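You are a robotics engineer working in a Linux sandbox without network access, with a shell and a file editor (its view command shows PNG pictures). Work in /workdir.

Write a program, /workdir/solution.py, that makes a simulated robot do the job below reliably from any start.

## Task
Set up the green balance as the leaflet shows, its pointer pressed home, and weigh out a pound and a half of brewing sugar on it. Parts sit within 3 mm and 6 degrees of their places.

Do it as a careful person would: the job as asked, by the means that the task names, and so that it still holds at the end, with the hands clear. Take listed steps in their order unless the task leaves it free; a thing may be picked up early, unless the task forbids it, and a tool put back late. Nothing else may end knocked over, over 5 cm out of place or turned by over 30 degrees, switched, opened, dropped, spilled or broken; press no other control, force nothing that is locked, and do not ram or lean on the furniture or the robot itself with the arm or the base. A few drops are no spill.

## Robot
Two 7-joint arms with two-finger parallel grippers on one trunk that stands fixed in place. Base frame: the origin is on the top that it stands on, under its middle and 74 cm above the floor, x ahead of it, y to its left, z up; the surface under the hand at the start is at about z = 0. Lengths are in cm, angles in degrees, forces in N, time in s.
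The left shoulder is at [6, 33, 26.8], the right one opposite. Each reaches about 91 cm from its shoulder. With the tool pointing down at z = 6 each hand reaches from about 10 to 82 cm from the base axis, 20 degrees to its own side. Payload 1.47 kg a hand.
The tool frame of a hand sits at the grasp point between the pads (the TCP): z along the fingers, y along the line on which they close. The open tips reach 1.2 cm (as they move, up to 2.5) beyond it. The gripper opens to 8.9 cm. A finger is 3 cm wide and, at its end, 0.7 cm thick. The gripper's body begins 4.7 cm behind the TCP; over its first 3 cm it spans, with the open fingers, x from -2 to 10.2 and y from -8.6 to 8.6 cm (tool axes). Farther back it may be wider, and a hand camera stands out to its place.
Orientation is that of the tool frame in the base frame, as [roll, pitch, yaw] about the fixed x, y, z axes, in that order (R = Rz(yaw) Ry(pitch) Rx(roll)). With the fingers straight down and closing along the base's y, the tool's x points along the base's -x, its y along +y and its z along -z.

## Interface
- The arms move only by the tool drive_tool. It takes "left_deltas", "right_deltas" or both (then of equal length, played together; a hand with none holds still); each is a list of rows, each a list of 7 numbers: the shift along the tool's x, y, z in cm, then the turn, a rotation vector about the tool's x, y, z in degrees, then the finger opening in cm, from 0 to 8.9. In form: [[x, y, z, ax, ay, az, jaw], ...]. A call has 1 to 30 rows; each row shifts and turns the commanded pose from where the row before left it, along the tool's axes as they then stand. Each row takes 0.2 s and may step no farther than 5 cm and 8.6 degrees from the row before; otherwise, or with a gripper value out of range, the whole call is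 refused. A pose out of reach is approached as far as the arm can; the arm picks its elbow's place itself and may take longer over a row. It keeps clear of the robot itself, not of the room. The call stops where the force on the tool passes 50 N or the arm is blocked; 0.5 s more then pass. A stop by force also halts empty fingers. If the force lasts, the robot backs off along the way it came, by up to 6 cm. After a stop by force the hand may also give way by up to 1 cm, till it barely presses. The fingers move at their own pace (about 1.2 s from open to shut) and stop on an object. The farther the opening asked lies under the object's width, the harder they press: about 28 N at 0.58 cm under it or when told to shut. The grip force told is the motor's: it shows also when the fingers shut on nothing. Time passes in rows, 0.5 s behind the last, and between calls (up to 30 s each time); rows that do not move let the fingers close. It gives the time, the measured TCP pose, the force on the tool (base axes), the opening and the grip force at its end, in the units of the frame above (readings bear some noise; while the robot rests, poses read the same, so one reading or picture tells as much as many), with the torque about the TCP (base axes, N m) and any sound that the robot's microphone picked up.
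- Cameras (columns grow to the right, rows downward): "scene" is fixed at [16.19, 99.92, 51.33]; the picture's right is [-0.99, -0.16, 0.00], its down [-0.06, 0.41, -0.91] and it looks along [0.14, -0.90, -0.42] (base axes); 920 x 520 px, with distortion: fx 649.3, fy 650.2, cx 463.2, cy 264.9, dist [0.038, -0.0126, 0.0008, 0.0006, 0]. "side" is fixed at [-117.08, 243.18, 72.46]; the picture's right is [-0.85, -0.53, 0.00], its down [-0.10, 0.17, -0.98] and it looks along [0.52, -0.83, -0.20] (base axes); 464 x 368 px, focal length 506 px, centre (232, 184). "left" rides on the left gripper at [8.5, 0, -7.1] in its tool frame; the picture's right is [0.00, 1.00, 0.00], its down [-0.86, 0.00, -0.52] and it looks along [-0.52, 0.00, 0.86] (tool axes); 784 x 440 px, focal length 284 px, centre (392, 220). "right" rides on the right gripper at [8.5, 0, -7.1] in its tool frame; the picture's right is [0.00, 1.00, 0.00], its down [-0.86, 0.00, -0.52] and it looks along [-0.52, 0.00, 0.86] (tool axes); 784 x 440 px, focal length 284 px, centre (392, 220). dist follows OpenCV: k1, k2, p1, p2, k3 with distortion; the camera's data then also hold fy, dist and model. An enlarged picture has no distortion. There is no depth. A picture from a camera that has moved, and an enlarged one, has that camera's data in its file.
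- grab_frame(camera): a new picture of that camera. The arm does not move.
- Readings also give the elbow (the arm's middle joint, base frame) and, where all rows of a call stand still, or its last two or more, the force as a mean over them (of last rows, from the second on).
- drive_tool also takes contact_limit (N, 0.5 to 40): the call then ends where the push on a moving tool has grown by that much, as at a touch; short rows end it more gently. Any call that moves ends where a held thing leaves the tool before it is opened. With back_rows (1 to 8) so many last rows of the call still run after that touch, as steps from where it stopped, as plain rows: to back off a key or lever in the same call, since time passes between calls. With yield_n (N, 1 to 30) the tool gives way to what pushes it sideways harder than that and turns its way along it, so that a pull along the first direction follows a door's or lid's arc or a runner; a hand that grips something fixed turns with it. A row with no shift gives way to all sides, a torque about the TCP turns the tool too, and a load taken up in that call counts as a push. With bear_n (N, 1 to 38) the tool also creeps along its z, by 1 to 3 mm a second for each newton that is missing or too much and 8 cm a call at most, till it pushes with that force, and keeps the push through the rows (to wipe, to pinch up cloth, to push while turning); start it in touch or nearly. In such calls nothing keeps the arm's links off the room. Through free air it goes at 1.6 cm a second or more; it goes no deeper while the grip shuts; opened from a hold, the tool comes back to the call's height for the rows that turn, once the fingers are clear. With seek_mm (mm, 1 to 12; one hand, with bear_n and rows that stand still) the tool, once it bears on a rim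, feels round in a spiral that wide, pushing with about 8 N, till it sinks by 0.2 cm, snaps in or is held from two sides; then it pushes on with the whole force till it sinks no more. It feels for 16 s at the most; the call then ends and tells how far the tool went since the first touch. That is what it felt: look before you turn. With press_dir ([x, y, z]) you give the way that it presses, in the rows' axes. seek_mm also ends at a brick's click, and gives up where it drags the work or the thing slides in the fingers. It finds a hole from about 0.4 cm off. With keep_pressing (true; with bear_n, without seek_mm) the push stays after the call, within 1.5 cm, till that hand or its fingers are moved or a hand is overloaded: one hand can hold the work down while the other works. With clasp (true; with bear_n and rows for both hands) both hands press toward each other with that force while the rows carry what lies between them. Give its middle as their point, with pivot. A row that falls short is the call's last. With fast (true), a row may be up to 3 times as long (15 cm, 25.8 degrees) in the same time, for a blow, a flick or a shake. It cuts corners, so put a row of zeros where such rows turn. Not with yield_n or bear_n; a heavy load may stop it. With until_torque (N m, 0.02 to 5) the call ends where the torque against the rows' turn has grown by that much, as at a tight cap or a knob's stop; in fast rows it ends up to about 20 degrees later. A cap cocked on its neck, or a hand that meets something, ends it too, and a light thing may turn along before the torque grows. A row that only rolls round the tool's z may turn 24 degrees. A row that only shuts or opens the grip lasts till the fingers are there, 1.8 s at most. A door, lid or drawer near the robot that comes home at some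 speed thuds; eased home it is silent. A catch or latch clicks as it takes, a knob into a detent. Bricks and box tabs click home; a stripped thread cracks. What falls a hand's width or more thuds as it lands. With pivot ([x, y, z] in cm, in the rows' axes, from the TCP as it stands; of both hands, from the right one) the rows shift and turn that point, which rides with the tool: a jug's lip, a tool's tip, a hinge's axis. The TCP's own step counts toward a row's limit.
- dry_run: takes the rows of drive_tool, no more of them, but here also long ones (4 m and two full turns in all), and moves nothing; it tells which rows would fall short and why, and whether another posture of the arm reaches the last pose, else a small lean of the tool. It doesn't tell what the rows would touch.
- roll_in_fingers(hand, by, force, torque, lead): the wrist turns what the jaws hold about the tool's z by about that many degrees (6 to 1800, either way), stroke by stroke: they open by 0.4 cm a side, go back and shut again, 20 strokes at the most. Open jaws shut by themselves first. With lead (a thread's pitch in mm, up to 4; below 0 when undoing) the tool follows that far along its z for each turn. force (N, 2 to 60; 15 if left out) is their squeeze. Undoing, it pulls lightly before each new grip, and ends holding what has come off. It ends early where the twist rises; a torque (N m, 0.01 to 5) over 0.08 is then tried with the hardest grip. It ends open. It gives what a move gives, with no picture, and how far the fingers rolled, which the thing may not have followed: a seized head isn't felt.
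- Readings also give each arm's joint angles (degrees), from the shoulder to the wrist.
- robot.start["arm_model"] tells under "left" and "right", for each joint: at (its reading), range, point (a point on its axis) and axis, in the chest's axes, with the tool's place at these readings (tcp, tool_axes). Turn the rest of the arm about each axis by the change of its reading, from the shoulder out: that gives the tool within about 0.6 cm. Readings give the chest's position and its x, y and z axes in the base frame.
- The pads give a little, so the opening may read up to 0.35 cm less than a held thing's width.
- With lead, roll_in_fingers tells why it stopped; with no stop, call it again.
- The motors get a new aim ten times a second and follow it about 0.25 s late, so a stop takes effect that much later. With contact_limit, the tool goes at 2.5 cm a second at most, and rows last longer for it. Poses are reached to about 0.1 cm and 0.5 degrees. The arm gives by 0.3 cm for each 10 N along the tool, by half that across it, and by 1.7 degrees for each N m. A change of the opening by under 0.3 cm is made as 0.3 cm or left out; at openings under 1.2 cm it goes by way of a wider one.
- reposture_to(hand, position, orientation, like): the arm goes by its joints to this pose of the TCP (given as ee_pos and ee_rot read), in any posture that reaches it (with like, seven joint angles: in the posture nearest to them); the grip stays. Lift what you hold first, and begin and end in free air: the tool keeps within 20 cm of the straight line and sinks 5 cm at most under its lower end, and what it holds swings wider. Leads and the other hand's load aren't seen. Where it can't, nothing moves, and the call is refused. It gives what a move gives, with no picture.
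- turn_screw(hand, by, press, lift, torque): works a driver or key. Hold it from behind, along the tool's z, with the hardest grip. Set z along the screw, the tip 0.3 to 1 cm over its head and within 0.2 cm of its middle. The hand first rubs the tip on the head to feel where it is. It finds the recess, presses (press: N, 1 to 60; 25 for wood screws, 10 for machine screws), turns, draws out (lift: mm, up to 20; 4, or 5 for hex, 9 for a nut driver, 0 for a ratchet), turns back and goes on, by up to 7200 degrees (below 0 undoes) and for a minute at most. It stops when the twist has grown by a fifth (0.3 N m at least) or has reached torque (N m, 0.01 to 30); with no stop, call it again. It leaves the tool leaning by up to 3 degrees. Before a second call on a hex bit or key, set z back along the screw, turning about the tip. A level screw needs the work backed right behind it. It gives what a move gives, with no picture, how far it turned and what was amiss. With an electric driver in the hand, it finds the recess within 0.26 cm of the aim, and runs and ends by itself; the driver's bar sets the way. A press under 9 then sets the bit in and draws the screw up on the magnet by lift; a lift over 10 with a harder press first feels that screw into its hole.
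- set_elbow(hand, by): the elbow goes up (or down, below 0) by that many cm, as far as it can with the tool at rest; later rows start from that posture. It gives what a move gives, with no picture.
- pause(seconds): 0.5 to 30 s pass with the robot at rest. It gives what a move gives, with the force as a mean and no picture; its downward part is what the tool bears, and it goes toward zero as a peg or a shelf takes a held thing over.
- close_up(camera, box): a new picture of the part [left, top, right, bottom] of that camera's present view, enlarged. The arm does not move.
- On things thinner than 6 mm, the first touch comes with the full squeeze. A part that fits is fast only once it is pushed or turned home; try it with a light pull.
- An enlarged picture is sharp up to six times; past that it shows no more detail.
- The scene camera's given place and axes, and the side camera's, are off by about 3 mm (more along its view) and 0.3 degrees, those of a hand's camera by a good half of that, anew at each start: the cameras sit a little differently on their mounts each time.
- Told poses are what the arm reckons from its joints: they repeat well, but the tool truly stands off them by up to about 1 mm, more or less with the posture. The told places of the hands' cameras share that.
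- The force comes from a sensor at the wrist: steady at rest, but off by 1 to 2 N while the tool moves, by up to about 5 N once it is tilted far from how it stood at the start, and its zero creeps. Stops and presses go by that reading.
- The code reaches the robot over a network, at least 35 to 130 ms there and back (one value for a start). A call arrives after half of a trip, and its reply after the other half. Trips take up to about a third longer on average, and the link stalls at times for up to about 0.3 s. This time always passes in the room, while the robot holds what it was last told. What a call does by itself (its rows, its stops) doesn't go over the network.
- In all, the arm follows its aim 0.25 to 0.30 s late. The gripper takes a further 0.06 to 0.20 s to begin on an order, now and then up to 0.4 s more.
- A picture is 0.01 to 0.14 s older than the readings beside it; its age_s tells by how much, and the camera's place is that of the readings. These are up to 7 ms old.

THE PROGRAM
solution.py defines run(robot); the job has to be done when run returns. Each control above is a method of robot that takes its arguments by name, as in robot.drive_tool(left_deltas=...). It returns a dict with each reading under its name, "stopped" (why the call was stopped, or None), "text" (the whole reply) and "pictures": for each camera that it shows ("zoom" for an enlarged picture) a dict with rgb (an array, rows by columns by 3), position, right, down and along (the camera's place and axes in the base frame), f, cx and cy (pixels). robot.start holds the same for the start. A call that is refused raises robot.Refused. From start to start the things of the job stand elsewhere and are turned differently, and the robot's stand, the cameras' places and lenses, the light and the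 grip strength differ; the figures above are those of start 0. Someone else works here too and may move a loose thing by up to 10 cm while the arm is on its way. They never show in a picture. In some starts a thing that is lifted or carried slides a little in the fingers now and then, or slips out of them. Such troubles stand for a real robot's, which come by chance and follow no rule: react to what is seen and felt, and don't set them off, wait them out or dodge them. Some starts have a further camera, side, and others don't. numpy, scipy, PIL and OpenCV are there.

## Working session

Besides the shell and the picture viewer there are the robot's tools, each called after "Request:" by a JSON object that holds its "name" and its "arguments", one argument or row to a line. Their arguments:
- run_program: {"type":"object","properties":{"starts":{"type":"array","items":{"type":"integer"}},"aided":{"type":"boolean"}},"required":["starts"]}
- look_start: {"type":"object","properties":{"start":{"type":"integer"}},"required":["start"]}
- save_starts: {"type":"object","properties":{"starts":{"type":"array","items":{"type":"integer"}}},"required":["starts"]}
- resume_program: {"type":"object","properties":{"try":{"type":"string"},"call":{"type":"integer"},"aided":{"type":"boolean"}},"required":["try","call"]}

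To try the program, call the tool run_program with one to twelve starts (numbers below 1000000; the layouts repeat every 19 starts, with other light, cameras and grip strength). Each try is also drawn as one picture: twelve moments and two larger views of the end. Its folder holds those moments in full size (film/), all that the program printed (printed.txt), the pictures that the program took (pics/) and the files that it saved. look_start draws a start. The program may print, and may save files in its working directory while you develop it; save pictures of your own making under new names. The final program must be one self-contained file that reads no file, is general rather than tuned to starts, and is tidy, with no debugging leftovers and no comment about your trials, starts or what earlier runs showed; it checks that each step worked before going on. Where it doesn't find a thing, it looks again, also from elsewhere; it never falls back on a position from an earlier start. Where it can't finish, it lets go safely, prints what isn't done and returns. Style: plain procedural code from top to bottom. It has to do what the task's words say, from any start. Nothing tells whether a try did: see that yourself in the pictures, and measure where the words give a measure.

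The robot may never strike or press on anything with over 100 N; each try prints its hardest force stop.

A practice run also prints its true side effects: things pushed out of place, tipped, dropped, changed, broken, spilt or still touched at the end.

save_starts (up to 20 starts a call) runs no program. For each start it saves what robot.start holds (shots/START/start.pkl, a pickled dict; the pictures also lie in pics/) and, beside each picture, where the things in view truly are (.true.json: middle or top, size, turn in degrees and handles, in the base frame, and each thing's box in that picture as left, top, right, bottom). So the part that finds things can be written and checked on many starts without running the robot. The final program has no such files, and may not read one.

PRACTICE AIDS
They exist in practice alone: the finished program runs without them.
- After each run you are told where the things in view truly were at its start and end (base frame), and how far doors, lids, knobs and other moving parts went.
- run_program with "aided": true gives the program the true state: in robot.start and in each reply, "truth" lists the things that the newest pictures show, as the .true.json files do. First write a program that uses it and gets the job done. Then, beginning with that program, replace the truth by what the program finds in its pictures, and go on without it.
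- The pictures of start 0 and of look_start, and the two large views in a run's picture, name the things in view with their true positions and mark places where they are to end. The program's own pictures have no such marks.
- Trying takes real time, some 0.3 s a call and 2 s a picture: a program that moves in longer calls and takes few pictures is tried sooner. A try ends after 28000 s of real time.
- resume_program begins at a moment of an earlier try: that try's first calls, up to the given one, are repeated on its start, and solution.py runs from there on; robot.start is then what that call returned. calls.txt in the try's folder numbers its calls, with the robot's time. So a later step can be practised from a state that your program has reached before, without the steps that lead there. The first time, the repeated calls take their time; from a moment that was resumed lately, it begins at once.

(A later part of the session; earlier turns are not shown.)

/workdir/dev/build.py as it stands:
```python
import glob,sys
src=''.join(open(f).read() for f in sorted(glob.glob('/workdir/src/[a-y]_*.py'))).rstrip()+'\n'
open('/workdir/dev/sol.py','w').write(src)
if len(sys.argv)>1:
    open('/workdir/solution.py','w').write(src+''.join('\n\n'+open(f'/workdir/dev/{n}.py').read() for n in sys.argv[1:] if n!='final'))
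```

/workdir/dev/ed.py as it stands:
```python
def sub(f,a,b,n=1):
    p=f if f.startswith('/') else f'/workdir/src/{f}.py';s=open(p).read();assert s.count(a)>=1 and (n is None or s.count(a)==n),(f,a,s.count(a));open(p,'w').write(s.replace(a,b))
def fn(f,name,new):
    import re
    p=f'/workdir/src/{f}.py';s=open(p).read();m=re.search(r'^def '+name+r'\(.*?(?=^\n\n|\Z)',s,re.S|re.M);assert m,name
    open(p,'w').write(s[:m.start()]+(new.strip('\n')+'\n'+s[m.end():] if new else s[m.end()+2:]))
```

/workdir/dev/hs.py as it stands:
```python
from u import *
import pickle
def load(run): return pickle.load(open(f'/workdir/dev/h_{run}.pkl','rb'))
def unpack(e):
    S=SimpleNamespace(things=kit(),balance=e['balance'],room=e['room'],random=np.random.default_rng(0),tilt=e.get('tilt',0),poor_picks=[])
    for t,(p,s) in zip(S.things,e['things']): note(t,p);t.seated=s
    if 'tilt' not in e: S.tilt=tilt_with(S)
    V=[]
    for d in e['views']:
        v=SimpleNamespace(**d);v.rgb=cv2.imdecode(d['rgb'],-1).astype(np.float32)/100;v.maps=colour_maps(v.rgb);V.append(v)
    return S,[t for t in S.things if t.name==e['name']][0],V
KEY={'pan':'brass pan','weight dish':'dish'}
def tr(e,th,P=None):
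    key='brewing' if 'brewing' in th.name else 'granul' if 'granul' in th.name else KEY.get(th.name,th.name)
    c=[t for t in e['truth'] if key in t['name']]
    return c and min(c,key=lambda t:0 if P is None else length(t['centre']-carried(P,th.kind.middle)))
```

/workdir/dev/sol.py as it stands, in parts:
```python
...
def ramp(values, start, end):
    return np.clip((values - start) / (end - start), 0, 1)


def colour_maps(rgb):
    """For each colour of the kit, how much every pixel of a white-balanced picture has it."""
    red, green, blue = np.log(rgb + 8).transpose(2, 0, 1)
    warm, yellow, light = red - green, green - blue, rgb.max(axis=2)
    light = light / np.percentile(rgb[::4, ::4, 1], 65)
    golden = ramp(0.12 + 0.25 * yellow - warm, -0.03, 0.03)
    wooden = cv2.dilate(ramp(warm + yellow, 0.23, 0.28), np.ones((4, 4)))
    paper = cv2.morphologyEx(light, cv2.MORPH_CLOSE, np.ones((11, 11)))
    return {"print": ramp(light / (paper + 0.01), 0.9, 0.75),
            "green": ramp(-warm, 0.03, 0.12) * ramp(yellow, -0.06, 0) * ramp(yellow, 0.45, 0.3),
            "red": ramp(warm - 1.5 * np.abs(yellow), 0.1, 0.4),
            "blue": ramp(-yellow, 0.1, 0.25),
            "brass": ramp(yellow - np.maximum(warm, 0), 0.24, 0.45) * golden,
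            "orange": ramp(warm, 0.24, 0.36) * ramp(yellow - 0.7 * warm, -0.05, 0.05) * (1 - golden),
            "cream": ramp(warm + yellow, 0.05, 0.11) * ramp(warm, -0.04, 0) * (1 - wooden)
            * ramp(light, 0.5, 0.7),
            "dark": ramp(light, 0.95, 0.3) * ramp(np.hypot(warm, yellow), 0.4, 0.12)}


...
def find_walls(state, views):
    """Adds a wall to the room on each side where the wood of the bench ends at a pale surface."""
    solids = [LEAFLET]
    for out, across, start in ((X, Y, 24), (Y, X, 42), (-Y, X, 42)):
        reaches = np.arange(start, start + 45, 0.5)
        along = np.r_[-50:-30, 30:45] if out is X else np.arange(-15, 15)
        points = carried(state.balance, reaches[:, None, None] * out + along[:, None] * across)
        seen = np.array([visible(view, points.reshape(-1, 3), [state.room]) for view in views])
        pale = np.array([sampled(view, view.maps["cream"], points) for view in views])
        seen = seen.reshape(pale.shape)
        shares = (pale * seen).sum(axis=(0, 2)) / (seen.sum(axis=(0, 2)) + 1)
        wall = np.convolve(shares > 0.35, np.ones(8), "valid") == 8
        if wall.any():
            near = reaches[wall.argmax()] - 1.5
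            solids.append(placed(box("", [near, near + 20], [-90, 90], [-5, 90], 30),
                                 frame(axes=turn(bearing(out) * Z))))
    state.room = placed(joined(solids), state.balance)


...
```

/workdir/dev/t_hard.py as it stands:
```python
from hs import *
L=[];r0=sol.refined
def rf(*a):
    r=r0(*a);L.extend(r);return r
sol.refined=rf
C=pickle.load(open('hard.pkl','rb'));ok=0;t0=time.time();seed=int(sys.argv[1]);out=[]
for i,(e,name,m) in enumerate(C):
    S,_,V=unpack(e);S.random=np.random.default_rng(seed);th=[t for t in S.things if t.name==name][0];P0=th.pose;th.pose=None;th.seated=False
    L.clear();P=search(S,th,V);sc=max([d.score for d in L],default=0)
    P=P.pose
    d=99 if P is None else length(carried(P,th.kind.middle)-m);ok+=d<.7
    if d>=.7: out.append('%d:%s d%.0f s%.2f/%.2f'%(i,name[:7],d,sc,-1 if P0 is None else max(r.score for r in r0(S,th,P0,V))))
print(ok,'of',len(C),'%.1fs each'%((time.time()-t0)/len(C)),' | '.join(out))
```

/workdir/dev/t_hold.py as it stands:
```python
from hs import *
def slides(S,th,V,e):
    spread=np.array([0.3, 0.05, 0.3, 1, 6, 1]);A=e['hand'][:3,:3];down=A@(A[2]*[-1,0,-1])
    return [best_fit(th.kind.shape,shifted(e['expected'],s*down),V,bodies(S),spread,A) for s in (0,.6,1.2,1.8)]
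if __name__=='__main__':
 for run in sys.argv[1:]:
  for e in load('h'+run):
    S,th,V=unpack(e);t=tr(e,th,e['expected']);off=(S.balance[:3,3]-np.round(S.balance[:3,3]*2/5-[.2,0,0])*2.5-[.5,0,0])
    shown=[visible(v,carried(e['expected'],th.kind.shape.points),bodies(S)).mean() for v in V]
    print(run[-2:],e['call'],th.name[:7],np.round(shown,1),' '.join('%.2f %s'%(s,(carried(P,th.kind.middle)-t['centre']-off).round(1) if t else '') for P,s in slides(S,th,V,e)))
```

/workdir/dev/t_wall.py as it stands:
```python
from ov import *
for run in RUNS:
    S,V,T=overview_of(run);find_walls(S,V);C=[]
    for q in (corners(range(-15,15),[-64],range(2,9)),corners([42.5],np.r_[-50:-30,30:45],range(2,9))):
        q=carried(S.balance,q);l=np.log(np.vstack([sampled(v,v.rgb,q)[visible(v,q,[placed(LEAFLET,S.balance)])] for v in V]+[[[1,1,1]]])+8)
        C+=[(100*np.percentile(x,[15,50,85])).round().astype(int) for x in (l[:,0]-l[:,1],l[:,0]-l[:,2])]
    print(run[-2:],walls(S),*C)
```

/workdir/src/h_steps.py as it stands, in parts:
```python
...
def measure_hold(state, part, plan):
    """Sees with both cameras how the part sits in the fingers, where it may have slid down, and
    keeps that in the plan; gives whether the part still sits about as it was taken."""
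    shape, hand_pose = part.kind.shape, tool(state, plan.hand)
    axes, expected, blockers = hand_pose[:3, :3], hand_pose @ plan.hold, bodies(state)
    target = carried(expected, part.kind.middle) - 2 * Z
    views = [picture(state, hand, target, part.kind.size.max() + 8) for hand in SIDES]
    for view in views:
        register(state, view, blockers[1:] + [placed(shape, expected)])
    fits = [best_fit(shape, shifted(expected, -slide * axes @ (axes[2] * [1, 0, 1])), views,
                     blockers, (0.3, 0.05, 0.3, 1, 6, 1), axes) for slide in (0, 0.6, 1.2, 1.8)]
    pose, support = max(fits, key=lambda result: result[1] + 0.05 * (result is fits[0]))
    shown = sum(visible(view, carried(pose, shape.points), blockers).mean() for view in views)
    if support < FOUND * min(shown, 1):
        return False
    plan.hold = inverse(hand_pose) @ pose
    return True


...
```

View /workdir/pics/m1.png

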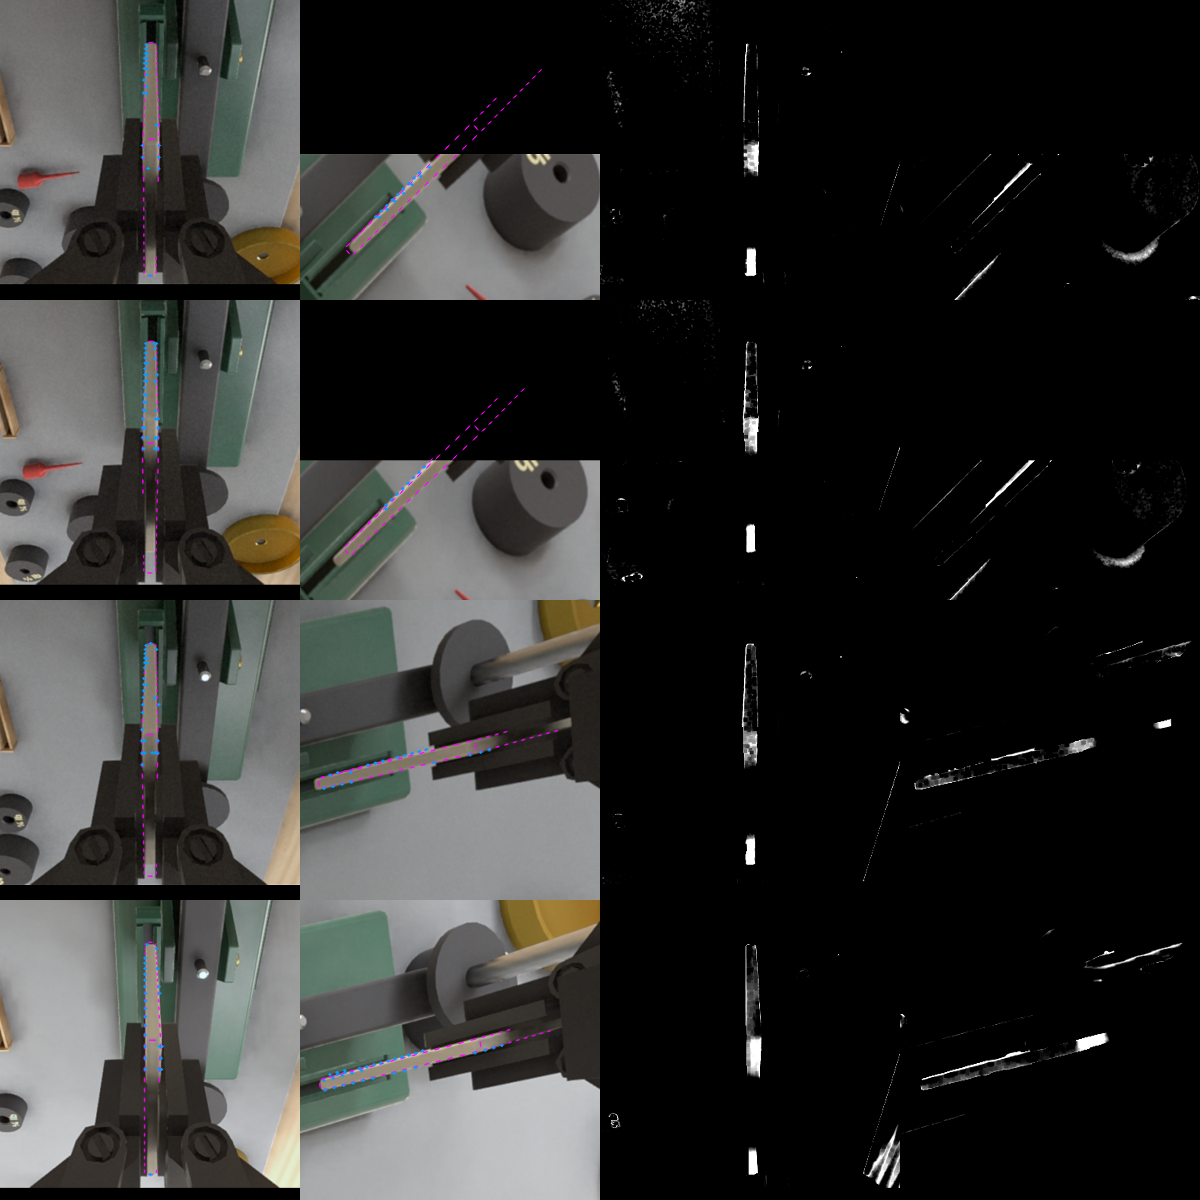

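```bash
cd /workdir/dev && cat > e_tmp.py <<'EOF'
from ed import *
sub('c_vision','''ramp(warm + yellow, 0.23, 0.28)''','''ramp(warm + yellow, 0.24, 0.3)''')
sub('c_vision','''* (1 - wooden)''','''* (1 - 0.72 * wooden)''')
sub('f_look','''shares > 0.35''','''shares > 0.5''')
EOF
python e_tmp.py; python build.py; (python t_plate.py | tr -s ' ' > /tmp/b.txt &  sleep 1; python t_wall.py | cut -c1-16 | tr '\n' ' '; echo;  python t_hold.py 016_start78 016_start81 016_start84 016_start89 014_start72 | grep scale | cut -c1-170; wait; cat /tmp/b.txt)
```

```text
39 [41.5, 63.5]  45 [42.0, 63.5]  50 [42.0, 63.5]  52 [41.5, 63.5]  55 [41.5, 63.5]  57 [44.0, 63.5]  53 [41.5, 63.5]  54 [41.5, 63.5]  56 [41.5, 63.5]  58 [41.5, 63.5]  71 [41.5, 63.5]  72 [41.5, 63.5]  76 [42.0, 63.5]  78 [41.5, 63.5]  79 [41.5, 63.5]  80 [41.5, 63.5]  81 [41.5, 63.5]  82 [41.5, 63.5]  83 [41.5, 63.5]  84 [42.0, 63.5]  85 [41.5, 63.5]  86 [41.5, 63.5]  88 [41.5, 63.5]  89 [41.5, 63.5]  91 [41.5, 63.5]  
78 100 scale p [1.  0.8] 0.92 [ 0.  -0.1  0.1] 0.92 [ 0.  -0.   0.1] 0.75 [ 0.  -0.3 -0.9] 0.66 [ 0.  -0.  -1.6]
81 102 scale p [1.  0.7] 0.74 [ 0.  -0.2  0.8] 0.86 [ 0.  -0.1  0.1] 0.86 [ 0.   0.1 -0. ] 0.84 [ 0.   0.3 -0.6]
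81 125 scale p [0.9 0.7] 0.70 [ 0.1 -0.2  0.7] 0.79 [0.  0.1 0. ] 0.79 [ 0.   0.1 -0.1] 0.65 [ 0.1 -0.2 -1. ]
81 226 scale p [1.  0.8] 0.90 [ 0.  -0.   0.1] 0.89 [0. 0. 0.] 0.73 [ 0.  -0.3 -1. ] 0.62 [ 0.  -0.  -1.8]
84 98 scale p [1.  0.5] 0.69 [-0.  -0.3  1.2] 0.75 [-0.  -0.3  0.6] 0.79 [-0.  -0.   0.1] 0.78 [-0.   0.1 -0. ]
84 121 scale p [0.9 0.5] 0.69 [-0.  -0.4  1. ] 0.72 [-0.  -0.5  0.4] 0.79 [-0.  -0.1  0.1] 0.77 [-0.  -0.  -0.1]
84 214 scale p [1.  0.5] 0.75 [-0.  -0.   0.1] 0.73 [-0.   0.1 -0.5] 0.66 [-0.   0.3 -1. ] 0.55 [ 0.  -0.1 -1.8]
89 175 scale p [1.  0.7] 0.85 [ 0.  -0.   0.1] 0.87 [ 0.   0.1 -0. ] 0.78 [ 0.   0.2 -0.9] 0.63 [ 0.  -0.  -1.6]
72 101 scale p [1.  0.7] 0.81 [-0.  -0.2  0.4] 0.87 [-0.  -0.   0.1] 0.86 [-0.  0. -0.] 0.78 [ 0.   0.2 -0.9]
39 0.85 [ 0.05 -0.03 0.03]
45 0.88 [ 0.05 -0.05 -0.05]
50 0.86 [ 0.07 -0.03 0.04]
52 0.84 [ 0.04 -0.06 0.06]
55 0.87 [ 0.06 -0.01 0.05]
57 0.89 [ 0.06 -0.04 0.02]
53 0.86 [ 0.07 -0.06 0.01] seat 0.91 [ 0.02 -0.04 -0.03]
54 0.79 [ 0.04 -0.01 0.09] seat 0.94 [ 0.04 -0.06 -0.03]
56 0.85 [ 0.01 -0.08 0.02] seat 0.92 [ 0.02 -0.06 0.01]
58 0.86 [ 0.04 -0.01 -0.03] seat 0.93 [ 0.04 -0.06 0.04]
71 0.88 [ 0.03 -0.04 0.01] seat 0.93 [ 0.03 -0.03 -0.03]
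72 0.85 [ 0.02 -0.08 0.04] seat 0.93 [ 0.02 0.07 -0.01]
76 0.86 [ 0.01 -0. 0.02] seat 0.93 [-0.03 0.05 0.01]
78 0.84 [ 0.08 -0.08 0.04] seat 0.94 [-0.02 -0.04 0.06]
79 0.88 [ 0.02 -0.05 0. ] seat 0.90 [-0.02 -0.04 -0.01]
80 0.88 [ 0.06 -0.06 0.03] seat 0.94 [-0.02 0.01 0.02]
81 0.88 [-0.01 -0.05 -0.01] seat 0.92 [ 0.01 -0.03 -0.04]
82 0.76 [ 0.09 -0.01 0.08] seat 0.81 [-0.02 -0. 0.01]
83 0.85 [0.02 0. 0.03] seat 0.93 [ 0.02 -0.05 -0.03]
84 0.87 [ 0.01 -0.01 0.01] seat 0.90 [ 0.03 0.05 -0.01]
85 0.84 [ 0.29 -0.15 -0.01] seat 0.90 [ 0.01 -0.07 -0.03]
86 0.84 [-0. -0.02 0.05] seat 0.93 [-0. -0.08 -0.02]
88 0.86 [ 0.09 0.04 -0.02] seat 0.94 [-0.01 0.02 -0. ]
89 0.86 [ 0.05 -0.05 -0.02] seat 0.92 [ 0.04 0.01 -0. ]
91 0.86 [ 0.08 -0.04 0.03] seat 0.91 [ 0.03 0. -0.02]
```

```bash
cd /workdir/dev && sed -i 's/result\[1\] + 0.05 \* (result is fits\[0\])/result[1] + 0.03 * (result is fits[0])/' ../src/h_steps.py && python build.py dbg && export OMP_NUM_THREADS=1 OPENBLAS_NUM_THREADS=1; (timeout 560 python t_hard.py 0 > /tmp/a.txt 2>&1 & sleep 2; timeout 560 python t_hard.py 1 > /tmp/b.txt 2>&1; wait; cat /tmp/a.txt /tmp/b.txt)
```

```text
44 of 45 10.5s each 36:third p d1 s0.45/0.61
41 of 45 10.1s each 2:pan d4 s0.43/-1.00 | 39:weight  d1 s0.66/0.65 | 42:half-po d14 s0.35/0.46 | 44:second  d2 s0.25/0.47
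```

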